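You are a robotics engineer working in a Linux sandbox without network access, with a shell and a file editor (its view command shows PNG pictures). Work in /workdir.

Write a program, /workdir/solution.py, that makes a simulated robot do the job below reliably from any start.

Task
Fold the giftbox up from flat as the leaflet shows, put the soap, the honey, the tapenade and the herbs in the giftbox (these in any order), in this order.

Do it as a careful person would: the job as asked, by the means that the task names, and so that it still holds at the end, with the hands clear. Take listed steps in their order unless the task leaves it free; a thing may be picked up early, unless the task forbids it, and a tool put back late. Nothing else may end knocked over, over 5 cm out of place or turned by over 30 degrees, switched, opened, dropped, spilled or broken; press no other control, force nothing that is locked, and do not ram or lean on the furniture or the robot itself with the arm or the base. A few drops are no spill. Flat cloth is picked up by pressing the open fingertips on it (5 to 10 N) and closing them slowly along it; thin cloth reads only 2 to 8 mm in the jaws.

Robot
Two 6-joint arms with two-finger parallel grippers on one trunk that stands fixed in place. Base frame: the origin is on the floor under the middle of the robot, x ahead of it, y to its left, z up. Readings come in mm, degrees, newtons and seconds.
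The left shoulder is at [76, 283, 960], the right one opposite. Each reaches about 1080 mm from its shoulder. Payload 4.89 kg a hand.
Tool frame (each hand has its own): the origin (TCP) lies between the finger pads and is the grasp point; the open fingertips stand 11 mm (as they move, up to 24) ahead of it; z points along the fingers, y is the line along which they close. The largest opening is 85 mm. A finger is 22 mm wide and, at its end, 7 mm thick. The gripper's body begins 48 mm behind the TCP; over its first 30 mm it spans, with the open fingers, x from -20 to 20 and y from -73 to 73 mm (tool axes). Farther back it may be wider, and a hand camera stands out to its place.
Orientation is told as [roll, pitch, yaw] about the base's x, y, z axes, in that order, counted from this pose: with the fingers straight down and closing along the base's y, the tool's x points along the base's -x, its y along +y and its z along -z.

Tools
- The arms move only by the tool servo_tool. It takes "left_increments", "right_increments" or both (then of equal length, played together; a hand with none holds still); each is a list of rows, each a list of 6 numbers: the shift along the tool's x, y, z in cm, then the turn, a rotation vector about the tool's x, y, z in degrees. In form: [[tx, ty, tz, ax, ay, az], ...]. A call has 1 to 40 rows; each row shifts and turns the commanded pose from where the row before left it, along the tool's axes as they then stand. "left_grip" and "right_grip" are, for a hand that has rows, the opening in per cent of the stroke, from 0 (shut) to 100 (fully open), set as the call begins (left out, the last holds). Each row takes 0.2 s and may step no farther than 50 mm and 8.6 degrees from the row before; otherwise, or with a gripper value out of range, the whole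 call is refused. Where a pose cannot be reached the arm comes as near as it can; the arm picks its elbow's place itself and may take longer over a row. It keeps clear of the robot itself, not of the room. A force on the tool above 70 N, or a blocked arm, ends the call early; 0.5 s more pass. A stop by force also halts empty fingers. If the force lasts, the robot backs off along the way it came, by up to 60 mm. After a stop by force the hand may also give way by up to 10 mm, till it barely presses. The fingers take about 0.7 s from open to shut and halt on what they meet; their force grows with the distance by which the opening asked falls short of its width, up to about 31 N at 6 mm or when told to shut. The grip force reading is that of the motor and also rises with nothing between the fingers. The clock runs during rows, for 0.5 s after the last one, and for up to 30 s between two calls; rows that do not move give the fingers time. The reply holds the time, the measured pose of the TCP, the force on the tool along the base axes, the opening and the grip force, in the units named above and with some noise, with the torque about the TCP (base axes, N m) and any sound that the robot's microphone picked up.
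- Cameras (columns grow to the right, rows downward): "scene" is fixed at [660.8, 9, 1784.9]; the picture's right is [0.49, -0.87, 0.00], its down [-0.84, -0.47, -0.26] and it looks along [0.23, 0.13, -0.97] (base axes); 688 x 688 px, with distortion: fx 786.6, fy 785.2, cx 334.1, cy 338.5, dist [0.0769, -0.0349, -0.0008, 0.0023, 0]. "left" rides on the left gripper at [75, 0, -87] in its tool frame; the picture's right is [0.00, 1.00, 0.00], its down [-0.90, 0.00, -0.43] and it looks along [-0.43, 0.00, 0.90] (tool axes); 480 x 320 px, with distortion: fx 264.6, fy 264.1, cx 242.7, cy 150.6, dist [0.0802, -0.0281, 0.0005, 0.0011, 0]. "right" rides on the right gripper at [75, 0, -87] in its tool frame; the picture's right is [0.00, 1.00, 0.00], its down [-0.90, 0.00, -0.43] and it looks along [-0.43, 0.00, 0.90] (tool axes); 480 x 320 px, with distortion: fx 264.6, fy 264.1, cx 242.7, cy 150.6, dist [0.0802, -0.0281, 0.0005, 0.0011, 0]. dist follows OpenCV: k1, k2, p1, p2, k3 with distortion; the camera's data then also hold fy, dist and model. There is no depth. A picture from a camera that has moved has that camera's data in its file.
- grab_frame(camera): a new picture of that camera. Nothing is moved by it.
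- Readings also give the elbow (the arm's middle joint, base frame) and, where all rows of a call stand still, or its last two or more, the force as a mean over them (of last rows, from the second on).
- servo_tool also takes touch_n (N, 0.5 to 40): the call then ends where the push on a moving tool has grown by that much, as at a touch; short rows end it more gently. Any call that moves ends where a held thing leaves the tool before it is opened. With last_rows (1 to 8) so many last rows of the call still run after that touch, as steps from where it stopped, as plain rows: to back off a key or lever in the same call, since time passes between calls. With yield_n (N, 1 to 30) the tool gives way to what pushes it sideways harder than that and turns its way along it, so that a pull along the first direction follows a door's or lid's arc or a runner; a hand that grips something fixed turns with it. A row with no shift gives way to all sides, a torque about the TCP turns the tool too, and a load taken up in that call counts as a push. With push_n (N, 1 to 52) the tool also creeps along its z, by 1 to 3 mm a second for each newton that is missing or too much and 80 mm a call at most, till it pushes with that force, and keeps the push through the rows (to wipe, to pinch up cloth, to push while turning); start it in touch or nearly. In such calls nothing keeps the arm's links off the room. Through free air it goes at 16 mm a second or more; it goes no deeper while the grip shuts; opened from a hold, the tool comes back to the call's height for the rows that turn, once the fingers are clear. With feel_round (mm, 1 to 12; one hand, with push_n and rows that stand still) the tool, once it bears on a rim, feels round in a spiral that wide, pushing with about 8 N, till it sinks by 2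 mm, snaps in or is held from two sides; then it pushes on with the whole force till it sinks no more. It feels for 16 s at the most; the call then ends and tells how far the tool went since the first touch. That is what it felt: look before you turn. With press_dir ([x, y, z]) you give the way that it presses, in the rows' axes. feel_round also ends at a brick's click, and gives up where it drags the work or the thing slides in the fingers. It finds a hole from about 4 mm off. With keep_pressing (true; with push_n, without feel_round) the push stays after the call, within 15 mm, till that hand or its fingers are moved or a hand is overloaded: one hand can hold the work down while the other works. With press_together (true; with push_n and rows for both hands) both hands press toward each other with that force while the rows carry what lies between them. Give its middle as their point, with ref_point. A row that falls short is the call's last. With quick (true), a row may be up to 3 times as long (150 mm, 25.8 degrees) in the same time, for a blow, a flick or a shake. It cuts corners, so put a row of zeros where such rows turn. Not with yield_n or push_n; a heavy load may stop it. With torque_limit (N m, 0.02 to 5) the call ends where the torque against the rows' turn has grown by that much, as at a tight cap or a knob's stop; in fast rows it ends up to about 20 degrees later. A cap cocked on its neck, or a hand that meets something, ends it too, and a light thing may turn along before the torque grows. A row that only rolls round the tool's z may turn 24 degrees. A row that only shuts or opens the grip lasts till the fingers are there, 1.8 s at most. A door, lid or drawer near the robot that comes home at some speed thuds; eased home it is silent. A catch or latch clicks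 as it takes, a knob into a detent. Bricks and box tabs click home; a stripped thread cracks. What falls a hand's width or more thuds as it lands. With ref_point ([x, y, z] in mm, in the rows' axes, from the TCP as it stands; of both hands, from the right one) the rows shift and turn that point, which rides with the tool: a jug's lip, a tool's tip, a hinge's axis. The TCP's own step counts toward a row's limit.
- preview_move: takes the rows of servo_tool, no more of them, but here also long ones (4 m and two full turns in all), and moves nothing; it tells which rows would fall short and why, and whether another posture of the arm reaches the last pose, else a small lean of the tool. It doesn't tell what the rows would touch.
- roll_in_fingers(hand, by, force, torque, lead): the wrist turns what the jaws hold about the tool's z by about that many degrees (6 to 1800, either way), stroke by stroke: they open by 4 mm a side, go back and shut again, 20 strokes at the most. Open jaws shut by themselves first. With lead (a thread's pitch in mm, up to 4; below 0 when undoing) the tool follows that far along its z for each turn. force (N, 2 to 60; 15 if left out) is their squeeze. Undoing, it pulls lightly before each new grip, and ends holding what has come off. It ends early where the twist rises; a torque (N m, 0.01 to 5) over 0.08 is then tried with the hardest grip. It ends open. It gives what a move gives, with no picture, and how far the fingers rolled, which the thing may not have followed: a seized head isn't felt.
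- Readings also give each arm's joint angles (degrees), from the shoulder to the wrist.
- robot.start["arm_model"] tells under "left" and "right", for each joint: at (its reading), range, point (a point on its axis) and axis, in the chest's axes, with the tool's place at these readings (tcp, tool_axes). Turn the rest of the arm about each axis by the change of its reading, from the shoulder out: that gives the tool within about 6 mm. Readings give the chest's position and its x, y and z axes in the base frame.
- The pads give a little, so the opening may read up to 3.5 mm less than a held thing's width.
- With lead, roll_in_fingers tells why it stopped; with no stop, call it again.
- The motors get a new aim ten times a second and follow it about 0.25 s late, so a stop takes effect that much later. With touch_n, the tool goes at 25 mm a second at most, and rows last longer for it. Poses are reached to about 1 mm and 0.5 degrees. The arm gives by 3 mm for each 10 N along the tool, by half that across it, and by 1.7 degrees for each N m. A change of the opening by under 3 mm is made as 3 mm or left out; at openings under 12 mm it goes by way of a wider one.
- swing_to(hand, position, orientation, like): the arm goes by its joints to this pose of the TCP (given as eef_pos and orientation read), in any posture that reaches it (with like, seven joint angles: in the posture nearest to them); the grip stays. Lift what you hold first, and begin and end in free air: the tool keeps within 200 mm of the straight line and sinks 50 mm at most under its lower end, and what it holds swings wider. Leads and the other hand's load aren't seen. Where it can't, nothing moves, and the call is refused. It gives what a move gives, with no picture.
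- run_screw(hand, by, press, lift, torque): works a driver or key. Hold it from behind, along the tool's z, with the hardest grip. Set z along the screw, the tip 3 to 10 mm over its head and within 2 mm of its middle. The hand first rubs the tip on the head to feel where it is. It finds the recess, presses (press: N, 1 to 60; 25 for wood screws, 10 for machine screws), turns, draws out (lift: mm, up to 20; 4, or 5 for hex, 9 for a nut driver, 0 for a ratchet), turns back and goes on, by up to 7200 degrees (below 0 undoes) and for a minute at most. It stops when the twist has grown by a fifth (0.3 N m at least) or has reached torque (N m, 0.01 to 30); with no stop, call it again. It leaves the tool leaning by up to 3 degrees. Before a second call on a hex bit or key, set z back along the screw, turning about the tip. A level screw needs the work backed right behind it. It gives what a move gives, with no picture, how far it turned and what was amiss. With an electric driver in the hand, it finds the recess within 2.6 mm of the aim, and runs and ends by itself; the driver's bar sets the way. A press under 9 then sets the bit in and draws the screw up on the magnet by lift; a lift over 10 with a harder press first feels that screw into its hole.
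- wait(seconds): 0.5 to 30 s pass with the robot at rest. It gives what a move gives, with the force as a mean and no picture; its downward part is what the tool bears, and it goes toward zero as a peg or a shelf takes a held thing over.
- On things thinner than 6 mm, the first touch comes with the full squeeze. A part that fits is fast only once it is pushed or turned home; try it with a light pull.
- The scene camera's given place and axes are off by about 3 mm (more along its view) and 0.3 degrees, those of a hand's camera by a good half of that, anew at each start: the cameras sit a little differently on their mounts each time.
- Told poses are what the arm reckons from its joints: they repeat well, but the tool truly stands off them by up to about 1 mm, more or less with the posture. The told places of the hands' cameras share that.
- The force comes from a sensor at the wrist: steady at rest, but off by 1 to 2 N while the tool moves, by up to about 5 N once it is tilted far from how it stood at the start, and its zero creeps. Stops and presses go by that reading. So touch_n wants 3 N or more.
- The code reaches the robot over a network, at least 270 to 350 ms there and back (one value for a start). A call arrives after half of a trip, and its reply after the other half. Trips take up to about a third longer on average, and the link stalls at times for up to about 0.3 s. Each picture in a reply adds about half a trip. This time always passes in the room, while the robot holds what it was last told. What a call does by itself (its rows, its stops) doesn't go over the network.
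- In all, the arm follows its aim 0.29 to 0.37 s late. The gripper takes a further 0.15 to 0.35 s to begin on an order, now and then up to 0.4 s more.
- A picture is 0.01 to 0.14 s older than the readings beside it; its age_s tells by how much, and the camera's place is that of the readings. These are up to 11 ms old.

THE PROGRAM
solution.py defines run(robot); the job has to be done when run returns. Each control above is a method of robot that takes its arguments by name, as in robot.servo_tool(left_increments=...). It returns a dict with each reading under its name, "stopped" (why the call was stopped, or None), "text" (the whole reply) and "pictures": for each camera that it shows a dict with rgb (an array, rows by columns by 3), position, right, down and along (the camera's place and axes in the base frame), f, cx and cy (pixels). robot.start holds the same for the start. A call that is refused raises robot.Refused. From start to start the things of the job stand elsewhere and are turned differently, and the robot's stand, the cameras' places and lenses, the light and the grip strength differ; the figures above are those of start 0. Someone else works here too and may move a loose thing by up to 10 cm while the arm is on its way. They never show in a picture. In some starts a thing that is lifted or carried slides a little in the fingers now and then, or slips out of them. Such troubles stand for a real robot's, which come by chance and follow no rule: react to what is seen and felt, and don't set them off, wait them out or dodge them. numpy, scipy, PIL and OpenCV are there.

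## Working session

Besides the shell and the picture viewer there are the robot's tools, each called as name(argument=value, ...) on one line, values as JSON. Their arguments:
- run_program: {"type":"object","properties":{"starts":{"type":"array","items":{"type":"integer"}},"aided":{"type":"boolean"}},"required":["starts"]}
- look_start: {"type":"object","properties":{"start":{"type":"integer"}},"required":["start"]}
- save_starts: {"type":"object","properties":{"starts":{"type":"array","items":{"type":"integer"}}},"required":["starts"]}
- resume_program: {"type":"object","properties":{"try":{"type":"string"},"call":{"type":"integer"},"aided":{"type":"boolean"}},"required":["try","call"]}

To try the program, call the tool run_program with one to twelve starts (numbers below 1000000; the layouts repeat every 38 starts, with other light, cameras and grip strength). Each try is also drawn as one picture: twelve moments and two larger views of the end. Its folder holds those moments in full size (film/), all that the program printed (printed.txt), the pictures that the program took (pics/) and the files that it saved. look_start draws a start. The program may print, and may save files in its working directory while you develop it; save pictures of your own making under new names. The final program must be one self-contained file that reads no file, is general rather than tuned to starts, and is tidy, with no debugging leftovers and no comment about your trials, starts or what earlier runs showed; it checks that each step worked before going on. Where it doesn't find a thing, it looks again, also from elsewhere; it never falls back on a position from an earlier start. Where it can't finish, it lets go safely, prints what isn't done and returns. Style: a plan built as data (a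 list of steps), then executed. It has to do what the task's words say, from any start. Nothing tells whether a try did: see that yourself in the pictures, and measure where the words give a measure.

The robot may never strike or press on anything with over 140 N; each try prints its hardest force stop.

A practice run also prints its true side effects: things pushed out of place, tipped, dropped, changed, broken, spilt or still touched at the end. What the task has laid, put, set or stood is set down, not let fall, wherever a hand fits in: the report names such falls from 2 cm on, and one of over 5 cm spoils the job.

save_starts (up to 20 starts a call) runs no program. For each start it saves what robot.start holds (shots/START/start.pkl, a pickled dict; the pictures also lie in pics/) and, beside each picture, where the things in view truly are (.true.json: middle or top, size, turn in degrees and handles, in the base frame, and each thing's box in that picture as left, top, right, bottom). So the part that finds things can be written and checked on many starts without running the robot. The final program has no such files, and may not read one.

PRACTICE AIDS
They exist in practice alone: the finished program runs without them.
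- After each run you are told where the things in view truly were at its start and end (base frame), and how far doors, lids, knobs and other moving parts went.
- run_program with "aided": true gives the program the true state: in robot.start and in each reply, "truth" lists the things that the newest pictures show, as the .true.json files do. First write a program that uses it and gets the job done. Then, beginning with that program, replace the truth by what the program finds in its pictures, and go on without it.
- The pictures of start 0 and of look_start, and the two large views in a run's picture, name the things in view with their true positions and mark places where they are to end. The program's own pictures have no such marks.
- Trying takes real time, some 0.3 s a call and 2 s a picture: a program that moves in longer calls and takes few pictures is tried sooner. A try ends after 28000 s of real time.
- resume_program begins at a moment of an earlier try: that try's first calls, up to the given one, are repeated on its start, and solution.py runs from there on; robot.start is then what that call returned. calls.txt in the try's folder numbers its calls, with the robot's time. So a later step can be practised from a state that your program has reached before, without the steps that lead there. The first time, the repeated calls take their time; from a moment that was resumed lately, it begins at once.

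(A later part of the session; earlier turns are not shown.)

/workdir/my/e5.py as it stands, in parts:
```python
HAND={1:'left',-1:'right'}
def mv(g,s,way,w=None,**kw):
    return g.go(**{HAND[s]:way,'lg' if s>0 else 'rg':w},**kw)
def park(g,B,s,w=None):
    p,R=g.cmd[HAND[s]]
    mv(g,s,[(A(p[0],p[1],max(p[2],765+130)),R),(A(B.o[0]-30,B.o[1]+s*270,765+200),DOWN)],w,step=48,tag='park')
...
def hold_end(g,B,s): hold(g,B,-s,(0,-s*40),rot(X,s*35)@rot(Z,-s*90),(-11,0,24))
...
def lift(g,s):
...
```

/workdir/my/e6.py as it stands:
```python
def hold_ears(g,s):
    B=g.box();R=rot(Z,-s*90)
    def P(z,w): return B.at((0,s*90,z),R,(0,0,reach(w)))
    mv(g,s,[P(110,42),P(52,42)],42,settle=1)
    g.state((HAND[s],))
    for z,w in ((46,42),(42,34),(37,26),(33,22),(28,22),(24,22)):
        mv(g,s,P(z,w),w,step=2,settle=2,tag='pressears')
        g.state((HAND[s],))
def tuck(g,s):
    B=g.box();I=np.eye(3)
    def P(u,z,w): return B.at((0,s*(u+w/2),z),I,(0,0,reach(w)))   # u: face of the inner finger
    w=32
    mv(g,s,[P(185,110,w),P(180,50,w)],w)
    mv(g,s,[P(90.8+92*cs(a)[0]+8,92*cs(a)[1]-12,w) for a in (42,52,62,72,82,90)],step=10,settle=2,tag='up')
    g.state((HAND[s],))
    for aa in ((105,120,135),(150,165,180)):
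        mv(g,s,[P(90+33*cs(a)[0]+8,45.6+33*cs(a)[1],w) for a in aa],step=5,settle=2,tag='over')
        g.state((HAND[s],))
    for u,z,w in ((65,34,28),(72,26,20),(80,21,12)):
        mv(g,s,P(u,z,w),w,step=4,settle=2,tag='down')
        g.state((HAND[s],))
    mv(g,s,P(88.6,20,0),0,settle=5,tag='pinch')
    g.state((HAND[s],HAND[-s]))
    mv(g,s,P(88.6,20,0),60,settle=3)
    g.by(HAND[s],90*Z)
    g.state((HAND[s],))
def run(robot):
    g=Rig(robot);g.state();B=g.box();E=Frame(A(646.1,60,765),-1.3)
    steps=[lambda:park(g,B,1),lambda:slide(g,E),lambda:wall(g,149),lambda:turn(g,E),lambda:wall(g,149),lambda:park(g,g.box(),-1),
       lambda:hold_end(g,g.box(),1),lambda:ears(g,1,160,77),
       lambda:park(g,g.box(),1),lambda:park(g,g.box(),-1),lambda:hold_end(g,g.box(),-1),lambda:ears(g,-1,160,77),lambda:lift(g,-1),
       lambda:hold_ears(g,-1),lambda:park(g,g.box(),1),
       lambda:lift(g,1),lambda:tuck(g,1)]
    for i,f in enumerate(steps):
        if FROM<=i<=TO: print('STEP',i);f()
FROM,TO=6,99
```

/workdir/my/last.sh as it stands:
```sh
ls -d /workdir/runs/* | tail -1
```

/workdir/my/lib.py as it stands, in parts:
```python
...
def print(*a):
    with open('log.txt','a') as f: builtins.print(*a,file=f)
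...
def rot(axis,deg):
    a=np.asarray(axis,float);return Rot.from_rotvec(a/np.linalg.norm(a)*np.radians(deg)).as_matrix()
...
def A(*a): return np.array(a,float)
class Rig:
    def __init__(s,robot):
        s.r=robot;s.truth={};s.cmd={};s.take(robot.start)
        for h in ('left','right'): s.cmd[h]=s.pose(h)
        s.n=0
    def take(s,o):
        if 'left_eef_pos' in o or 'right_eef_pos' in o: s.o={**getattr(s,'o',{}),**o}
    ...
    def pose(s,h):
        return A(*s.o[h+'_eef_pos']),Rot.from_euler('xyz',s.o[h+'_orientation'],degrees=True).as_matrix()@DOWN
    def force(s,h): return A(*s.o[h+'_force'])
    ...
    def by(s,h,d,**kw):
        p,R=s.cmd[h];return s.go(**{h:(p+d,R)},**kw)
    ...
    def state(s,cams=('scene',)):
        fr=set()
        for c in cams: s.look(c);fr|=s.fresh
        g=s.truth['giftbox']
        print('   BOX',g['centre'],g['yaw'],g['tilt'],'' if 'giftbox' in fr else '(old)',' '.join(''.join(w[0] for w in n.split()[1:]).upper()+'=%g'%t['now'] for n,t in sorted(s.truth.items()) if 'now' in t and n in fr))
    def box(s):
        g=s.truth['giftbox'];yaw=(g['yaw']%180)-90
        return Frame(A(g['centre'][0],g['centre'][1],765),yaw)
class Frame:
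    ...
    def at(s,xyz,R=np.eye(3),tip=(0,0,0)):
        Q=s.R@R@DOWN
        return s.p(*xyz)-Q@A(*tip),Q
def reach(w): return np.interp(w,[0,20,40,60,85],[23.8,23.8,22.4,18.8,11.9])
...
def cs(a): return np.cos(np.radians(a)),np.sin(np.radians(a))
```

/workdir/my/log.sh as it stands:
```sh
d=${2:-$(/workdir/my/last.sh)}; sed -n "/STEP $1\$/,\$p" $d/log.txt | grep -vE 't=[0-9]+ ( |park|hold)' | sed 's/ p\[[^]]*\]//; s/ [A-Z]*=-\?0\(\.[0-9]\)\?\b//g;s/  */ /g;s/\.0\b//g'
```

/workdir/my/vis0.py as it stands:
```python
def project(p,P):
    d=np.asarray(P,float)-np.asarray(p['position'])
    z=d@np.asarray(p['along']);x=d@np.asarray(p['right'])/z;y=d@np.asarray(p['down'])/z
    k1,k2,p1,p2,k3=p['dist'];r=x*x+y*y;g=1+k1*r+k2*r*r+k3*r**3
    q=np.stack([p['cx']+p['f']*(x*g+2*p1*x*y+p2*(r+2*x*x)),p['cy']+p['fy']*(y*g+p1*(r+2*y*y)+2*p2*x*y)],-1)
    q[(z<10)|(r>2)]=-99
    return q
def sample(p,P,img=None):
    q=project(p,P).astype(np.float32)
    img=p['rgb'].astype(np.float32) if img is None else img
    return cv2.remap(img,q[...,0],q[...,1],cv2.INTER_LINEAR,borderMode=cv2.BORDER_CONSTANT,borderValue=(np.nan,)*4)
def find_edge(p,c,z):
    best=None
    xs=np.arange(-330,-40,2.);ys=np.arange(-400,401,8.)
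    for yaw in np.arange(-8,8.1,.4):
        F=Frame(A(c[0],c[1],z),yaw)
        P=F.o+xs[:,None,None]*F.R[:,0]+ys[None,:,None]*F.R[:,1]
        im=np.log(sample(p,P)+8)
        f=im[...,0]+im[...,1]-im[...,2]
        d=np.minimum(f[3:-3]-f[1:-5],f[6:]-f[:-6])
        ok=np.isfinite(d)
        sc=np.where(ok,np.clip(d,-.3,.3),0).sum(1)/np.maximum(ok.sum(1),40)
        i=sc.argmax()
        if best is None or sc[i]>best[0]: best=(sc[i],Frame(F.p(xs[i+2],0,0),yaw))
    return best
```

```bash
cd /workdir && my/log.sh 11
```

```text
STEP 11
[21] t=134 ear r: e[-1.2 -0.1 -0.2] F[-0.8 0. -0.4] w0 (lF[-3.7 1.6 13.6]) 
 BOX [687, 60, 766] 89 0 BW=75 FW=75.3 LFE=164.6 RBE=90.5 RFE=88.9
 BOX [687, 60, 766] 89 0 BW=75 FW=75.1 LFE=89.7 RBE=90.5 RFE=88.9
[26] t=145 ear r: e[-0. -0. 0.] F[ 0.1 0.1 -0.2] w0 (lF[-3.5 2. 13.9]) 
 BOX [687, 60, 766] 89 0 BW=75.5 FW=75.1 LBE=164.3 LFE=89.7 RBE=90.5 RFE=88.9
 BOX [687, 60, 766] 89 0 BW=75.2 FW=75.1 LBE=90 LFE=89.7 RBE=90.5 RFE=88.9
STEP 12
[31] t=157 lift r: e[-0.4 0.4 -0.3] F[ 0.3 -0.5 2.3] w0 (lF[-0.7 1.9 13.6]) 
 BOX [689, 60, 766] 90 0 BW=75.2 FW=75.1 LBE=90 LOW=85 RBE=90.5 RFE=88.9
 BOX [689, 60, 766] 90 0 BW=75.2 FW=75.1 LBE=90 LFE=89.7 RBE=90.5 RFE=88.9
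STEP 13
 BOX [689, 60, 766] 90 0 BW=75.2 FW=75.1 LBE=90 LFE=89.7 LOW=43.9 RBE=90.5 RFE=88.9
[38] t=167 pressears r: e[-0.7 0.5 0.4] F[-0.2 0.3 0. ] w42.5 (lF[-0.2 1.8 13.5]) 
 BOX [689, 60, 766] 90 0 BW=75.2 FW=75.1 LBE=90 LFE=89.7 LOW=43.9 RBE=90.5 RFE=88.9
[40] t=169 pressears r: e[0.1 0.7 0.9] F[-0.9 -0.2 2.9] w34.3 (lF[-0.2 1.7 13.1]) 
 BOX [689, 60, 766] 90 0 BW=75.5 FW=75.9 LBE=90.2 LFE=90.3 LOW=43.9 RBE=90.5 RFE=88.9
[42] t=172 pressears r: e[-0.2 0.6 1.1] F[0.2 0.1 3.3] w26.9 (lF[-0.7 1.8 13.5]) 
 BOX [689, 60, 766] 90 0 BW=81.2 FW=82 LBE=90.2 LFE=90.3 LOW=43.9 RBE=90.5 RFE=88.9
[44] t=176 pressears r: e[-0.3 0.6 1.2] F[0.2 0. 3. ] w23.1 (lF[-0.4 1.8 13.2]) 
 BOX [689, 60, 766] 90 0 BW=85.2 FW=85.8 LBE=90.3 LFE=90.3 LOW=43.9 RBE=90.5 RFE=88.9
[46] t=179 pressears r: e[-0.2 0.5 1. ] F[0. 0. 3.] w22.8 (lF[-0.2 1.6 13.8]) 
 BOX [689, 60, 766] 90 0 BW=88.4 FW=88.6 LBE=90.2 LFE=90.1 LOW=43.7 RBE=90.5 RFE=88.9
[48] t=181 pressears r: e[0.1 0.7 1.8] F[ 0.1 -0.1 4.6] w23.1 (lF[-0.4 1.3 13.2]) 
 BOX [689, 60, 766] 90 0 BW=91.5 FW=91.7 LBE=90.3 LFE=90.2 LOW=43.7 RBE=90.5 RFE=88.9
STEP 14
STEP 15
[52] t=194 lift l: e[-0.7 -0.4 -0.3] F[0.1 0.1 1.6] w0 (rF[0.2 0.3 4.8]) 
 BOX [692, 61, 772] 88 4 BW=91.7 LBE=90.2 LFE=90.7 LOW=43.6 RBE=90.5 ROW=1
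 BOX [692, 61, 771] 88 3 BW=91.7 FW=91.8 LBE=90 LFE=90.4 LOW=43.6 RBE=90.5
STEP 16
[58] t=206 up l: e[ 0.1 -0.7 0.1] F[0.6 0.2 0.1] w32 (rF[-0.4 0.3 4.8]) 
 BOX [692, 62, 770] 88 2 LBE=89.5 LFE=89.8 LOW=43.6 RBE=90.5 RFE=88.9
[60] t=209 over l: e[-0.5 -0.5 0.2] F[0.5 0.3 0.3] w32 (rF[-0.2 0.3 4.4]) 
 BOX [692, 62, 769] 88 2 LBE=89.5 LFE=89.8 LOW=43.6 RBE=90.5 RFE=88.9
[62] t=213 over l: e[-0.5 -0.6 0.5] F[ 0.4 -0.1 0.7] w32 (rF[-0.1 0.4 4.8]) 
 BOX [692, 62, 769] 88 2 LBE=89.4 LFE=89.7 LOW=43.6 RBE=90.5 RFE=88.9
[64] t=215 down l: e[-0.5 -1. 0.4] F[ 0.2 -0.3 0.7] w27.9 (rF[-0.4 0.1 4.5]) 
 BOX [692, 62, 769] 88 2 LBE=89.4 LFE=89.6 LOW=43.6 RBE=90.5 RFE=88.9
[66] t=218 down l: e[ 0. -1.1 0.3] F[-0.1 -0.4 0.4] w20.1 (rF[-0.6 0.2 4.5]) 
 BOX [692, 61, 769] 88 2 LBE=89.4 LFE=89.7 LOW=43.6 RBE=90.5 RFE=88.9
[68] t=220 down l: e[-0.4 -0.9 0.9] F[ 0.7 -0.4 -0.1] w11.9 (rF[-0.3 0.2 4.5]) 
 BOX [692, 61, 768] 88 1 LBE=89.5 LFE=89.7 LOW=43.6 RBE=90.5 RFE=88.9
[70] t=223 pinch l: e[ 0. -0.5 0.4] F[0.2 0.6 0.4] w2 (rF[-0.7 -0.2 4.8]) 
 BOX [692, 61, 768] 88 1 LBE=89.5 LFE=89.7 LOW=43.6 RBE=89.1 RFE=89
 BOX [692, 61, 767] 88 0 BW=91.7 FW=91.8 LBE=89.5 LFE=89.7 LOW=43.6 RBE=89.1 RFE=88.9
```

```bash
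cd /workdir && tail -45 runs/018_start0/calls.txt | head -8 && python3 - <<'E'
s=open('my/e6.py').read()
a=s.index("def hold_ears");b=s.index("def tuck")
s=s[:a]+'''def hold_ears(g,s):
    B=g.box();R=rot(Z,-s*90)
    def P(z,w,u=89): return B.at((0,s*u,z),R,(0,0,reach(w)))
    g.by(HAND[s],100*Z)
    mv(g,s,[P(100,42),P(45,42)],42,settle=1)
    for z,w,u in ((41,34,89),(35,26,85),(28,22,78),(23,22,78),(19,22,78)):
        mv(g,s,P(z,w,u),w,step=2,settle=2,tag='pressears')
    g.state((HAND[s],))
'''+s[b:]
s=s.replace("lambda:hold_ears(g,-1),lambda:park(g,g.box(),1),\n       lambda:lift(g,1),lambda:tuck(g,1)]",
"lambda:park(g,g.box(),-1),lambda:park(g,g.box(),1),lambda:hold_end(g,g.box(),1),lambda:lift(g,1),lambda:hold_ears(g,-1),lambda:tuck(g,1)]").replace("FROM,TO=6,99","FROM,TO=13,99")
open('my/e6.py','w').write(s)
E
cat my/lib.py my/vis0.py my/e5.py my/e6.py > solution.py
```

```text
65 156.6 s servo_tool
66 157.0 s grab_frame
67 157.6 s grab_frame
68 160.6 s servo_tool
69 161.0 s grab_frame
70 164.1 s servo_tool
71 164.6 s grab_frame
72 166.8 s servo_tool
```

resume_program(try="018_start0", call=69, aided=true)

```text
start 0: the program crashed; ended at 170 s after 3 calls; force stops 0; side effects: none; picture: runs/019_start0/film.png
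truly, at the start (base frame, mm): giftbox middle [806.0, 87.0, 766.0], turned -96.0 degrees; soap middle [1000.0, 225.0, 786.0], turned -74.0 degrees; giftbox inside top [810.0, 87.0, 767.0], turned -96.0 degrees; honey middle [997.0, 335.0, 796.0], turned -89.0 degrees; tapenade middle [986.0, -142.0, 796.0], turned -91.0 degrees; herbs middle [988.0, -32.0, 798.0], turned -91.0 degrees; giftbox left front ear middle [737.0, 210.0, 766.0], turned to 0.0 degrees (shut 90.0, open 0.0); giftbox left inner wall middle [823.0, 248.0, 766.0], turned to 0.0 degrees (shut 90.0, open 0.0); giftbox left wall top middle [820.0, 224.0, 766.0], turned to 0.0 degrees (shut 90.0, open 0.0); giftbox left outer wall middle [818.0, 200.0, 766.0], turned to 0.0 degrees (shut 90.0, open 0.0); giftbox right front ear middle [713.0, -18.0, 766.0], turned to 0.0 degrees (shut 90.0, open 0.0); giftbox front wall middle [723.0, 96.0, 766.0], turned to 0.0 degrees (shut 90.0, open 0.0); giftbox right inner wall middle [789.0, -73.0, 766.0], turned to 0.0 degrees (shut 90.0, open 0.0); giftbox right wall top middle [792.0, -49.0, 766.0], turned to 0.0 degrees (shut 90.0, open 0.0); giftbox left back ear middle [899.0, 193.0, 766.0], turned to 0.0 degrees (shut 90.0, open 0.0); giftbox right outer wall middle [794.0, -25.0, 766.0], turned to 0.0 degrees (shut 90.0, open 0.0)
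truly, at the end (base frame, mm): giftbox middle [688.0, 60.0, 766.0], turned 90.0 degrees; soap middle [1000.0, 225.0, 786.0], turned -74.0 degrees; giftbox inside top [684.0, 60.0, 767.0], turned 90.0 degrees; honey middle [997.0, 335.0, 796.0], turned -89.0 degrees; tapenade middle [986.0, -142.0, 796.0], turned -91.0 degrees; herbs middle [988.0, -32.0, 798.0], turned -91.0 degrees; giftbox left inner wall middle [687.0, -82.0, 815.0], turned to 0.0 degrees (shut 90.0, open 0.0); giftbox left wall top middle [687.0, -65.0, 798.0], turned to 0.0 degrees (shut 90.0, open 0.0); giftbox right inner wall middle [689.0, 221.0, 766.0], turned to -0.0 degrees (shut 90.0, open 0.0); giftbox right wall top middle [689.0, 197.0, 766.0], turned to -0.0 degrees (shut 90.0, open 0.0); giftbox right back ear middle [648.0, 148.0, 793.0], turned to 90.5 degrees (shut 90.0, open 0.0); giftbox left outer wall middle [687.0, -47.0, 781.0], turned to 43.8 degrees (shut 90.0, open 0.0); giftbox right outer wall middle [689.0, 173.0, 766.0], turned to 0.0 degrees (shut 90.0, open 0.0); giftbox left back ear middle [647.0, -28.0, 793.0], turned to 90.0 degrees (shut 90.0, open 0.0); giftbox right front ear middle [729.0, 148.0, 793.0], turned to 88.9 degrees (shut 90.0, open 0.0); giftbox left front ear middle [728.0, -29.0, 793.0], turned to 89.7 degrees (shut 90.0, open 0.0)
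truly, parts that move: giftbox left front ear turns from 90 (shut) to 0 (open) degrees: 0 at the start, -0.4 to 164.6 on the way, 89.7 at the end; giftbox left inner wall turns from 90 (shut) to 0 (open) degrees: 0 at the start, 0 to 0 on the way, 0 at the end; giftbox left wall top turns from 90 (shut) to 0 (open) degrees: 0 at the start, 0 to 0 on the way, 0 at the end; giftbox left outer wall turns from 90 (shut) to 0 (open) degrees: 0 at the start, 0 to 85.2 on the way, 43.8 at the end; giftbox right front ear turns from 90 (shut) to 0 (open) degrees: 0 at the start, -0.4 to 163.2 on the way, 88.9 at the end; giftbox front wall turns from 90 (shut) to 0 (open) degrees: 0 at the start, 0 to 77.1 on the way, 75.1 at the end; giftbox right inner wall turns from 90 (shut) to 0 (open) degrees: 0 at the start, 0 to 0 on the way, -0 at the end; giftbox right wall top turns from 90 (shut) to 0 (open) degrees: 0 at the start, 0 to 0 on the way, -0 at the end
Traceback (most recent call last):
  File "solution.py", line 260, in run
    if FROM<=i<=TO: print('STEP',i);f()
                                    ~^^
  File "solution.py", line 258, in <lambda>
    lambda:park(g,g.box(),-1),lambda:park(g,g.box(),1),lambda:hold_end(g,g.box(),1),lambda:lift(g,1),lambda:hold_ears(g,-1),lambda:tuck(g,1)]
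                                     ~~~~^^^^^^^^^^^^^
  File "solution.py", line 129, in park
    mv(g,s,[(A(p[0],p[1],max(p[2],765+130)),R),(A(B.o[0]-30,B.o[1]+s*270,765+200),DOWN)],w,step=48,tag='park')
    ~~^^^^^^^^^^^^^^^^^^^^^^^^^^^^^^^^^^^^^^^^^^^^^^^^^^^^^^^^^^^^^^^^^^^^^^^^^^^^^^^^^^^^^^^^^^^^^^^^^^^^^^^^
  File "solution.py", line 126, in mv
    return g.go(**{HAND[s]:way,'lg' if s>0 else 'rg':w},**kw)
           ~~~~^^^^^^^^^^^^^^^^^^^^^^^^^^^^^^^^^^^^^^^^^^^^^^
  File "solution.py", line 59, in go
    print('LOST',h,s.pose(h)[0],s.cmd[h][0]);raise RuntimeError('lost')
                                             ^^^^^^^^^^^^^^^^^^^^^^^^^^
RuntimeError: lost
```

```bash
cd /workdir && my/log.sh 16
```

```text
(no output)
```

```bash
cd /workdir && python3 - <<'E'
s=open('my/lib.py').read()
s=s.replace("for h in ('left','right'): s.cmd[h]=s.pose(h)\n","for h in ('left','right'):\n            p,R=s.pose(h);f=s.force(h)[2];s.cmd[h]=(p-Z*(f/2.3 if f>4 else 0),R)\n")
open('my/lib.py','w').write(s)
E
cat my/lib.py my/vis0.py my/e5.py my/e6.py > solution.py
```

```text
(no output)
```

resume_program(try="018_start0", call=69, aided=true)

```text
start 0: the program ran to its end; ended at 239 s after 39 calls; force stops 0; side effects: gift left front ear is still touched; gift left back ear is still touched; picture: runs/020_start0/film.png
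truly, at the start (base frame, mm): giftbox middle [806.0, 87.0, 766.0], turned -96.0 degrees; soap middle [1000.0, 225.0, 786.0], turned -74.0 degrees; giftbox inside top [810.0, 87.0, 767.0], turned -96.0 degrees; honey middle [997.0, 335.0, 796.0], turned -89.0 degrees; tapenade middle [986.0, -142.0, 796.0], turned -91.0 degrees; herbs middle [988.0, -32.0, 798.0], turned -91.0 degrees; giftbox left front ear middle [737.0, 210.0, 766.0], turned to 0.0 degrees (shut 90.0, open 0.0); giftbox left inner wall middle [823.0, 248.0, 766.0], turned to 0.0 degrees (shut 90.0, open 0.0); giftbox left wall top middle [820.0, 224.0, 766.0], turned to 0.0 degrees (shut 90.0, open 0.0); giftbox left outer wall middle [818.0, 200.0, 766.0], turned to 0.0 degrees (shut 90.0, open 0.0); giftbox right front ear middle [713.0, -18.0, 766.0], turned to 0.0 degrees (shut 90.0, open 0.0); giftbox front wall middle [723.0, 96.0, 766.0], turned to 0.0 degrees (shut 90.0, open 0.0); giftbox right inner wall middle [789.0, -73.0, 766.0], turned to 0.0 degrees (shut 90.0, open 0.0); giftbox right wall top middle [792.0, -49.0, 766.0], turned to 0.0 degrees (shut 90.0, open 0.0); giftbox left back ear middle [899.0, 193.0, 766.0], turned to 0.0 degrees (shut 90.0, open 0.0); giftbox right outer wall middle [794.0, -25.0, 766.0], turned to 0.0 degrees (shut 90.0, open 0.0)
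truly, at the end (base frame, mm): giftbox middle [690.0, 60.0, 766.0], turned 88.0 degrees; soap middle [1000.0, 225.0, 786.0], turned -74.0 degrees; giftbox inside top [686.0, 60.0, 767.0], turned 88.0 degrees; honey middle [997.0, 335.0, 796.0], turned -89.0 degrees; tapenade middle [986.0, -142.0, 796.0], turned -91.0 degrees; herbs middle [988.0, -32.0, 798.0], turned -91.0 degrees; giftbox left front ear middle [722.0, -24.0, 786.0], turned to 102.7 degrees (shut 90.0, open 0.0); giftbox left outer wall middle [687.0, -47.0, 781.0], turned to 43.3 degrees (shut 90.0, open 0.0); giftbox left back ear middle [653.0, -22.0, 786.0], turned to 102.6 degrees (shut 90.0, open 0.0); giftbox left wall top middle [686.0, -65.0, 798.0], turned to 0.0 degrees (shut 90.0, open 0.0); giftbox left inner wall middle [686.0, -82.0, 814.0], turned to 0.0 degrees (shut 90.0, open 0.0); giftbox front wall middle [751.0, 58.0, 788.0], turned to 91.8 degrees (shut 90.0, open 0.0); giftbox back wall middle [630.0, 62.0, 788.0], turned to 91.8 degrees (shut 90.0, open 0.0); giftbox right back ear middle [660.0, 150.0, 786.0], turned to 89.0 degrees (shut 90.0, open 0.0); giftbox right front ear middle [727.0, 147.0, 786.0], turned to 88.9 degrees (shut 90.0, open 0.0); giftbox right wall top middle [695.0, 195.0, 779.0], turned to -0.0 degrees (shut 90.0, open 0.0)
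truly, parts that move: giftbox left front ear turns from 90 (shut) to 0 (open) degrees: 0 at the start, 0 to 103 on the way, 102.7 at the end; giftbox left inner wall turns from 90 (shut) to 0 (open) degrees: 0 at the start, 0 to 0 on the way, 0 at the end; giftbox left wall top turns from 90 (shut) to 0 (open) degrees: 0 at the start, 0 to 0 on the way, 0 at the end; giftbox left outer wall turns from 90 (shut) to 0 (open) degrees: 0 at the start, 0 to 43.9 on the way, 43.3 at the end; giftbox right front ear turns from 90 (shut) to 0 (open) degrees: 0 at the start, 0 to 88.9 on the way, 88.9 at the end; giftbox front wall turns from 90 (shut) to 0 (open) degrees: 0 at the start, 0 to 91.8 on the way, 91.8 at the end; giftbox right inner wall turns from 90 (shut) to 0 (open) degrees: 0 at the start, 0 to 0 on the way, -0 at the end; giftbox right wall top turns from 90 (shut) to 0 (open) degrees: 0 at the start, 0 to 0 on the way, -0 at the end
```

```bash
cd /workdir && my/log.sh 16
```

```text
STEP 16
[8] t=185 lift l: e[-0.2 0. 0.4] F[0. 0.1 1.7] w0 (rF[ 1.9 -1.6 11.9]) 
 BOX [691, 60, 766] 88 0 BW=75.2 FW=75.1 LBE=90 LFE=89.6 LOW=43.6 RBE=90.5 ROW=17.7
 BOX [691, 60, 766] 88 0 BW=75.2 FW=75.1 LBE=90 LFE=89.6 LOW=43.5 RBE=90.5 RFE=88.9 ROW=15.8
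STEP 17
[15] t=200 pressears r: e[ 1. -0.7 1.8] F[-0.2 -0.5 3.2] w34 (lF[-0.1 -0.2 1.1]) 
[16] t=202 pressears r: e[ 1.4 -0.8 1.1] F[-0.1 -0.2 3.4] w24.1 (lF[ 0.1 -0.4 1.2]) 
[17] t=204 pressears r: e[ 1.3 -0.4 2.6] F[ 0.5 -0.3 3.9] w21.8 (lF[ 0. -0.2 1.5]) 
[18] t=206 pressears r: e[ 1.8 -0.7 6.6] F[ 0.9 -0.2 12.5] w21.8 (lF[-0.3 -0.2 1.4]) 
[19] t=208 pressears r: e[ 2.4 -0.1 9.6] F[ 0. -0.5 18.5] w22.4 (lF[ 0. -0.2 1. ]) 
 BOX [690, 60, 766] 88 0 BW=91.8 FW=91.8 LBE=102.7 LFE=102.8 LOW=43.3 RBE=90.5
STEP 18
[22] t=216 up l: e[-0.3 0.1 0.5] F[ 0.4 0.5 -0.2] w32 (rF[-0.6 -0.3 18.4]) 
 BOX [690, 60, 766] 88 0 LBE=102.7 LFE=102.8 LOW=43.3 RBE=90.5 RFE=88.9 ROW=15.8
[24] t=220 over l: e[0.6 0.5 0.3] F[0.7 0.4 0.7] w32 (rF[-0.7 -0.3 18. ]) 
 BOX [690, 60, 766] 88 0 LBE=102.7 LFE=102.8 LOW=43.3 RBE=90.5 RFE=88.9 ROW=15.8
[26] t=223 over l: e[ 0.1 0. -0.1] F[0.5 0. 0. ] w32 (rF[-0.8 -0.2 18.5]) 
 BOX [690, 60, 766] 88 0 LBE=102.7 LFE=102.8 LOW=43.3 RBE=90.5 RFE=88.9 ROW=15.8
[28] t=225 down l: e[0.1 0.2 0.2] F[0.5 0.1 0.4] w27.9 (rF[-0.8 -0.2 18.5]) 
 BOX [690, 60, 766] 88 0 LBE=102.6 LFE=102.8 LOW=43.3 RBE=90.5 RFE=88.9 ROW=15.8
[30] t=228 down l: e[-0.1 0.2 0.3] F[0.7 0. 0.6] w20.1 (rF[-0.3 -0.2 18.5]) 
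 BOX [690, 60, 766] 88 0 LBE=102.6 LFE=102.8 LOW=43.3 RBE=90.5 RFE=88.9 ROW=15.8
[32] t=230 down l: e[-0.1 0.2 -0.1] F[0.7 0.2 0.8] w11.9 (rF[-0.2 -0.2 18.4]) 
 BOX [690, 60, 766] 88 0 LBE=102.6 LFE=102.8 LOW=43.3 RBE=90.5 RFE=88.9 ROW=15.8
[34] t=233 pinch l: e[-0.5 -0.1 0.3] F[-1. -2. 1.3] w2 (rF[-0.5 -0.4 18.5]) 
 BOX [690, 60, 766] 88 0 LBE=102.6 LFE=102.8 LOW=43.3 RBE=89 RFE=88.9 ROW=15.8
 BOX [690, 60, 766] 88 0 BW=91.8 FW=91.8 LBE=102.6 LFE=102.7 LOW=43.3 RBE=89 RFE=88.9
```

```bash
cd /workdir && python3 - <<'E'
s=open('my/e6.py').read()
s='''PRESS=A(-.15,0,-1)
def hold(g,B,s,xy,R,tip):
    mv(g,s,[B.at((*xy,110),R,tip),B.at((*xy,7),R,tip)],0,step=48)
    g.by(HAND[s],-12*Z,touch_n=4,step=2);g.by(HAND[s],10*PRESS,settle=2,tag='Hold')
def lift(g,s):
    B=g.box();R=rot(Y,-62)@rot(Z,-s*90);tip=(-11,s*7,12)
    def arc(a,dx=0,dz=0):
        c,sn=cs(a);return B.at((-57+dx+np.interp(a,[20,40],[0,6]),s*(91+70*c+.8*sn),70*sn+dz),R,tip)
    mv(g,s,[arc(0,-40,90),arc(0,-25,-10),arc(0,0,-10)],0)
    mv(g,s,[arc(a) for a in np.linspace(0,85,10)],settle=2,tag='lift')
    g.state((HAND[s],HAND[-s]));print(g.o[HAND[s]+'_joint angles'])
    mv(g,s,[arc(a) for a in np.linspace(85,30,5)]+[arc(30,-35),arc(30,-35,100)])
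    g.state((HAND[s],))
'''+s
open('my/e6.py','w').write(s)
E
cat my/lib.py my/vis0.py my/e5.py my/e6.py > solution.py
```

```text
(no output)
```

resume_program(try="018_start0", call=69, aided=true)

```text
start 0: the program ran to its end; ended at 240 s after 39 calls; force stops 0; side effects: gift left front ear is still touched; gift left back ear is still touched; picture: runs/021_start0/film.png
truly, at the start (base frame, mm): giftbox middle [806.0, 87.0, 766.0], turned -96.0 degrees; soap middle [1000.0, 225.0, 786.0], turned -74.0 degrees; giftbox inside top [810.0, 87.0, 767.0], turned -96.0 degrees; honey middle [997.0, 335.0, 796.0], turned -89.0 degrees; tapenade middle [986.0, -142.0, 796.0], turned -91.0 degrees; herbs middle [988.0, -32.0, 798.0], turned -91.0 degrees; giftbox left front ear middle [737.0, 210.0, 766.0], turned to 0.0 degrees (shut 90.0, open 0.0); giftbox left inner wall middle [823.0, 248.0, 766.0], turned to 0.0 degrees (shut 90.0, open 0.0); giftbox left wall top middle [820.0, 224.0, 766.0], turned to 0.0 degrees (shut 90.0, open 0.0); giftbox left outer wall middle [818.0, 200.0, 766.0], turned to 0.0 degrees (shut 90.0, open 0.0); giftbox right front ear middle [713.0, -18.0, 766.0], turned to 0.0 degrees (shut 90.0, open 0.0); giftbox front wall middle [723.0, 96.0, 766.0], turned to 0.0 degrees (shut 90.0, open 0.0); giftbox right inner wall middle [789.0, -73.0, 766.0], turned to 0.0 degrees (shut 90.0, open 0.0); giftbox right wall top middle [792.0, -49.0, 766.0], turned to 0.0 degrees (shut 90.0, open 0.0); giftbox left back ear middle [899.0, 193.0, 766.0], turned to 0.0 degrees (shut 90.0, open 0.0); giftbox right outer wall middle [794.0, -25.0, 766.0], turned to 0.0 degrees (shut 90.0, open 0.0)
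truly, at the end (base frame, mm): giftbox middle [689.0, 61.0, 766.0], turned 89.0 degrees; soap middle [1000.0, 225.0, 786.0], turned -74.0 degrees; giftbox inside top [685.0, 61.0, 767.0], turned 89.0 degrees; honey middle [997.0, 335.0, 796.0], turned -89.0 degrees; tapenade middle [986.0, -142.0, 796.0], turned -91.0 degrees; herbs middle [988.0, -32.0, 798.0], turned -91.0 degrees; giftbox left front ear middle [722.0, -23.0, 786.0], turned to 101.3 degrees (shut 90.0, open 0.0); giftbox left outer wall middle [686.0, -46.0, 781.0], turned to 43.5 degrees (shut 90.0, open 0.0); giftbox left wall top middle [686.0, -64.0, 798.0], turned to 0.0 degrees (shut 90.0, open 0.0); giftbox left back ear middle [652.0, -22.0, 786.0], turned to 100.9 degrees (shut 90.0, open 0.0); giftbox left inner wall middle [685.0, -81.0, 814.0], turned to 0.0 degrees (shut 90.0, open 0.0); giftbox right inner wall middle [691.0, 159.0, 816.0], turned to 38.1 degrees (shut 90.0, open 0.0); giftbox right wall top middle [692.0, 178.0, 803.0], turned to 58.9 degrees (shut 90.0, open 0.0); giftbox front wall middle [750.0, 59.0, 788.0], turned to 91.0 degrees (shut 90.0, open 0.0); giftbox back wall middle [628.0, 62.0, 788.0], turned to 91.1 degrees (shut 90.0, open 0.0); giftbox right outer wall middle [692.0, 165.0, 783.0], turned to 52.0 degrees (shut 90.0, open 0.0)
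truly, parts that move: giftbox left front ear turns from 90 (shut) to 0 (open) degrees: 0 at the start, 0 to 103.1 on the way, 101.3 at the end; giftbox left inner wall turns from 90 (shut) to 0 (open) degrees: 0 at the start, 0 to 0 on the way, 0 at the end; giftbox left wall top turns from 90 (shut) to 0 (open) degrees: 0 at the start, 0 to 0 on the way, 0 at the end; giftbox left outer wall turns from 90 (shut) to 0 (open) degrees: 0 at the start, 0 to 43.9 on the way, 43.5 at the end; giftbox right front ear turns from 90 (shut) to 0 (open) degrees: 0 at the start, 0 to 89.5 on the way, 89.5 at the end; giftbox front wall turns from 90 (shut) to 0 (open) degrees: 0 at the start, 0 to 91.8 on the way, 91 at the end; giftbox right inner wall turns from 90 (shut) to 0 (open) degrees: 0 at the start, 0 to 71.8 on the way, 38.1 at the end; giftbox right wall top turns from 90 (shut) to 0 (open) degrees: 0 at the start, 0 to 103.6 on the way, 58.9 at the end
```

```bash
cd /workdir && my/log.sh 15
```

```text
STEP 15
[6] t=178 Hold r: e[ 1.9 -1.5 9.3] F[ 0.2 -2.1 20.5] w0 (lF[ 0.4 -0.3 0.5]) 
STEP 16
[8] t=186 lift l: e[-1.2 -0.4 0.9] F[0.4 0.7 2.8] w0 (rF[ 2.9 -1.8 20. ]) 
 BOX [690, 60, 766] 88 0 BW=75.2 FW=75.1 LBE=90 LFE=89.6 LOW=43.6 RBE=90.5 RIW=2.9 ROW=83.9 RWT=3.8
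[17.7, 46.7, 0, 125.8, 233, 105.8, -81.5]
 BOX [690, 60, 766] 88 0 BW=75.2 FW=75.1 LBE=90 LFE=89.6 LOW=43.6 RBE=90.5 RFE=88.9 RIW=1.4
STEP 17
[15] t=200 pressears r: e[ 1. -1.1 1.5] F[-0.4 -0.7 3.1] w34 (lF[0.3 0. 1.7]) 
[16] t=202 pressears r: e[ 1.1 -1.2 1.2] F[-0.2 -1.1 3.3] w26.5 (lF[0.2 0.1 1.9]) 
[17] t=204 pressears r: e[ 1. -1.2 2.4] F[ 0.2 -0.7 5.2] w19.7 (lF[0.1 0.1 1.8]) 
[18] t=206 pressears r: e[ 2.2 -0.5 6.6] F[ 0.3 -0.6 14. ] w20.1 (lF[0.1 0.1 1.7]) 
[19] t=208 pressears r: e[ 2.3 -0.7 9. ] F[ 0.4 0.5 18.4] w21.8 (lF[0.1 0. 1.9]) 
 BOX [689, 59, 766] 88 0 BW=91.8 FW=91.8 LBE=102.5 LFE=102.9 LOW=43.5 RBE=90.5 RIW=1.4 RWT=1.4
STEP 18
[22] t=217 up l: e[-0.6 -0.4 1.1] F[0.4 0.9 0.2] w32 (rF[ 0. -0.2 18.2]) 
 BOX [689, 59, 766] 88 0 FW=91.8 LBE=102.3 LFE=102.7 LOW=43.5 RBE=90.5 RIW=4.8 ROW=89 RWT=5.5
[24] t=220 over l: e[-0.4 0.3 1.1] F[1.2 1. 1.2] w32 (rF[-0.1 -0.4 18.1]) 
 BOX [689, 59, 766] 88 0 FW=91.8 LBE=102.3 LFE=102.7 LOW=43.5 RBE=90.5 RIW=13.8 ROW=90.3 RWT=30.5
[26] t=223 over l: e[-0.6 -0.4 0.8] F[ 1.2 -0.7 2.4] w32 (rF[-0.2 -0.2 17.9]) 
 BOX [689, 59, 766] 88 0 FW=91.8 LBE=102.3 LFE=102.7 LOW=43.5 RBE=90.5 RIW=13 ROW=89.9 RWT=79.8
[28] t=226 down l: e[-0.8 0.1 1.1] F[ 1.1 -0.2 2.1] w27.9 (rF[-0.2 -0.2 18.1]) 
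 BOX [689, 59, 766] 88 0 FW=91.8 LBE=102.3 LFE=102.7 LOW=43.5 RBE=90.5 RIW=14.6 ROW=90.1 RWT=101.1
[30] t=229 down l: e[0. 0. 0.] F[ 0. -0.5 1.6] w19 (rF[-0.8 -0.3 2.8]) stopped in row 5 (left hand): the held thing left the tool; the commanded pose is now the measured one
 BOX [689, 59, 766] 88 0 FW=91.6 LBE=102.3 LFE=102.9 LOW=43.5 RBE=90.4 RIW=35.9 ROW=90.3 RWT=103.6
[32] t=231 down l: e[0. 0. 0.] F[ 0.7 -1.3 0.3] w15 (rF[-0.2 0. 2.4]) stopped in row 5 (left hand): the held thing left the tool; the commanded pose is now the measured one
 BOX [689, 60, 766] 88 0 FW=91.3 LBE=101.2 LFE=101.7 LOW=43.5 RBE=89.6 RIW=60.5 ROW=89.2 RWT=100.8
[34] t=234 pinch l: e[ 0. -1.2 1. ] F[ 1.3 -2.6 2.5] w13.3 (rF[-0.5 0.3 2.5]) 
 BOX [689, 61, 766] 89 0 FW=90.8 LBE=101 LFE=101.4 LOW=43.5 RBE=89.5 RIW=71.8 ROW=88.9 RWT=92.9
 BOX [689, 61, 766] 89 0 BW=91.1 FW=91 LBE=100.9 LFE=101.3 LOW=43.5 RIW=38.1 ROW=52 RWT=58.9
```

```bash
cd /workdir && cat > my/e7.py <<'E'
def run(robot):
    g=Rig(robot);g.state(('left',));B=g.box();s=1;I=np.eye(3);print('STEP 0')
    def P(u,z,w): return B.at((0,s*(u+w/2),z),I,(0,0,reach(w)))
    for u,z,w in ((76,14,20),(76,6,18),(81,6,12),(85,6,7),(88.6,6,0),(88.6,8,0)):
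        o=mv(g,s,P(u,z,w),w,step=3,settle=3,tag='down')
        g.state((HAND[s],))
    mv(g,s,P(88.6,8,0),70,settle=3)
    g.by(HAND[s],90*Z)
    g.state((HAND[s],))
E
cat my/lib.py my/vis0.py my/e5.py my/e6.py my/e7.py > solution.py
```

```text
(no output)
```

resume_program(try="021_start0", call=100, aided=true)

```text
start 0: the program ran to its end; ended at 253 s after 16 calls; force stops 0; side effects: gift left front ear is still touched; gift left back ear is still touched; picture: runs/022_start0/film.png
truly, at the start (base frame, mm): giftbox middle [806.0, 87.0, 766.0], turned -96.0 degrees; soap middle [1000.0, 225.0, 786.0], turned -74.0 degrees; giftbox inside top [810.0, 87.0, 767.0], turned -96.0 degrees; honey middle [997.0, 335.0, 796.0], turned -89.0 degrees; tapenade middle [986.0, -142.0, 796.0], turned -91.0 degrees; herbs middle [988.0, -32.0, 798.0], turned -91.0 degrees; giftbox left front ear middle [737.0, 210.0, 766.0], turned to 0.0 degrees (shut 90.0, open 0.0); giftbox left inner wall middle [823.0, 248.0, 766.0], turned to 0.0 degrees (shut 90.0, open 0.0); giftbox left wall top middle [820.0, 224.0, 766.0], turned to 0.0 degrees (shut 90.0, open 0.0); giftbox left outer wall middle [818.0, 200.0, 766.0], turned to 0.0 degrees (shut 90.0, open 0.0); giftbox right front ear middle [713.0, -18.0, 766.0], turned to 0.0 degrees (shut 90.0, open 0.0); giftbox front wall middle [723.0, 96.0, 766.0], turned to 0.0 degrees (shut 90.0, open 0.0); giftbox right inner wall middle [789.0, -73.0, 766.0], turned to 0.0 degrees (shut 90.0, open 0.0); giftbox right wall top middle [792.0, -49.0, 766.0], turned to 0.0 degrees (shut 90.0, open 0.0); giftbox left back ear middle [899.0, 193.0, 766.0], turned to 0.0 degrees (shut 90.0, open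 0.0); giftbox right outer wall middle [794.0, -25.0, 766.0], turned to 0.0 degrees (shut 90.0, open 0.0)
truly, at the end (base frame, mm): giftbox middle [690.0, 59.0, 766.0], turned 88.0 degrees; soap middle [1000.0, 225.0, 786.0], turned -74.0 degrees; giftbox inside top [686.0, 59.0, 767.0], turned 88.0 degrees; honey middle [997.0, 335.0, 796.0], turned -89.0 degrees; tapenade middle [986.0, -142.0, 796.0], turned -91.0 degrees; herbs middle [988.0, -32.0, 798.0], turned -91.0 degrees; giftbox left front ear middle [723.0, -24.0, 786.0], turned to 103.6 degrees (shut 90.0, open 0.0); giftbox left outer wall middle [687.0, -48.0, 781.0], turned to 43.4 degrees (shut 90.0, open 0.0); giftbox left back ear middle [653.0, -22.0, 786.0], turned to 103.4 degrees (shut 90.0, open 0.0); giftbox left wall top middle [687.0, -66.0, 798.0], turned to 0.0 degrees (shut 90.0, open 0.0); giftbox left inner wall middle [686.0, -83.0, 814.0], turned to 0.0 degrees (shut 90.0, open 0.0); giftbox right wall top middle [693.0, 148.0, 810.0], turned to 82.6 degrees (shut 90.0, open 0.0); giftbox right inner wall middle [693.0, 145.0, 789.0], turned to 96.4 degrees (shut 90.0, open 0.0); giftbox right outer wall middle [693.0, 150.0, 788.0], turned to 89.4 degrees (shut 90.0, open 0.0); giftbox front wall middle [751.0, 57.0, 788.0], turned to 90.7 degrees (shut 90.0, open 0.0); giftbox back wall middle [630.0, 61.0, 788.0], turned to 91.6 degrees (shut 90.0, open 0.0)
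truly, parts that move: giftbox left front ear turns from 90 (shut) to 0 (open) degrees: 0 at the start, 0 to 103.9 on the way, 103.6 at the end; giftbox left inner wall turns from 90 (shut) to 0 (open) degrees: 0 at the start, 0 to 0 on the way, 0 at the end; giftbox left wall top turns from 90 (shut) to 0 (open) degrees: 0 at the start, 0 to 0 on the way, 0 at the end; giftbox left outer wall turns from 90 (shut) to 0 (open) degrees: 0 at the start, 0 to 43.9 on the way, 43.4 at the end; giftbox right front ear turns from 90 (shut) to 0 (open) degrees: 0 at the start, 0 to 0 on the way, 0 at the end; giftbox front wall turns from 90 (shut) to 0 (open) degrees: 0 at the start, 0 to 91.8 on the way, 90.7 at the end; giftbox right inner wall turns from 90 (shut) to 0 (open) degrees: 0 at the start, 0 to 104.9 on the way, 96.4 at the end; giftbox right wall top turns from 90 (shut) to 0 (open) degrees: 0 at the start, 0 to 104.8 on the way, 82.6 at the end
```

```bash
cd /workdir && my/log.sh 0
```

```text
STEP 0
[2] t=233 down l: e[ 0.5 -1.7 1.9] F[-0.3 -4.5 6.6] w19.7 (rF[-0.8 0.5 2.6]) 
 BOX [689, 59, 766] 88 0 FW=91.5 LBE=102.3 LFE=102.9 LOW=43.5 RBE=89.9 RIW=53.5 ROW=90.5 RWT=104.8
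[4] t=237 down l: e[0. 0. 0.] F[ 0.1 -0.7 0.4] w18 (rF[-0.4 0.1 2. ]) stopped in row 6 (left hand): the held thing left the tool; the commanded pose is now the measured one
 BOX [689, 61, 766] 88 0 BW=91.7 LBE=100.1 LFE=100.5 LOW=43.5 RBE=89.5 RIW=70.9 ROW=88.9 RWT=93.3
[6] t=240 down l: e[0. 0. 0.] F[ 0.4 -0.1 -0.2] w12.2 (rF[-0.8 -0.1 3. ]) stopped in row 4 (left hand): the held thing left the tool; the commanded pose is now the measured one
 BOX [690, 59, 766] 88 0 FW=90.8 LBE=102.8 LFE=103.2 LOW=43.4 RBE=89.6 RIW=104 ROW=89.5 RWT=73.9
[8] t=242 down l: e[-0.3 -0.6 0.3] F[0.3 0.3 0. ] w7.5 (rF[-0.9 0.1 2.3]) 
 BOX [690, 59, 766] 88 0 FW=90.3 LBE=102.6 LFE=102.9 LOW=43.4 RBE=89.6 RIW=104.1 ROW=89.6 RWT=74.4
[10] t=245 down l: e[-0.3 -0.8 0.3] F[ 1.2 -1. -0.1] w6.5 (rF[-1.1 -0.2 2.6]) 
 BOX [690, 59, 766] 88 0 FW=90.5 LBE=103.5 LFE=103.7 LOW=43.4 RBE=89.6 RIW=104.8 ROW=90 RWT=75.6
[12] t=247 down l: e[-0.3 -0.8 -0.4] F[-0.2 -0.2 0.2] w6.5 (rF[-0.5 0. 2.6]) 
 BOX [690, 59, 767] 88 0 FW=90.5 LBE=103.8 LFE=103.9 LOW=43.4 RBE=89.6 RIW=104.9 ROW=89.7 RWT=75.6
 BOX [690, 59, 766] 88 0 BW=91.6 FW=90.7 LBE=103.4 LFE=103.6 LOW=43.4 RIW=96.5 ROW=89.4 RWT=82.5
```

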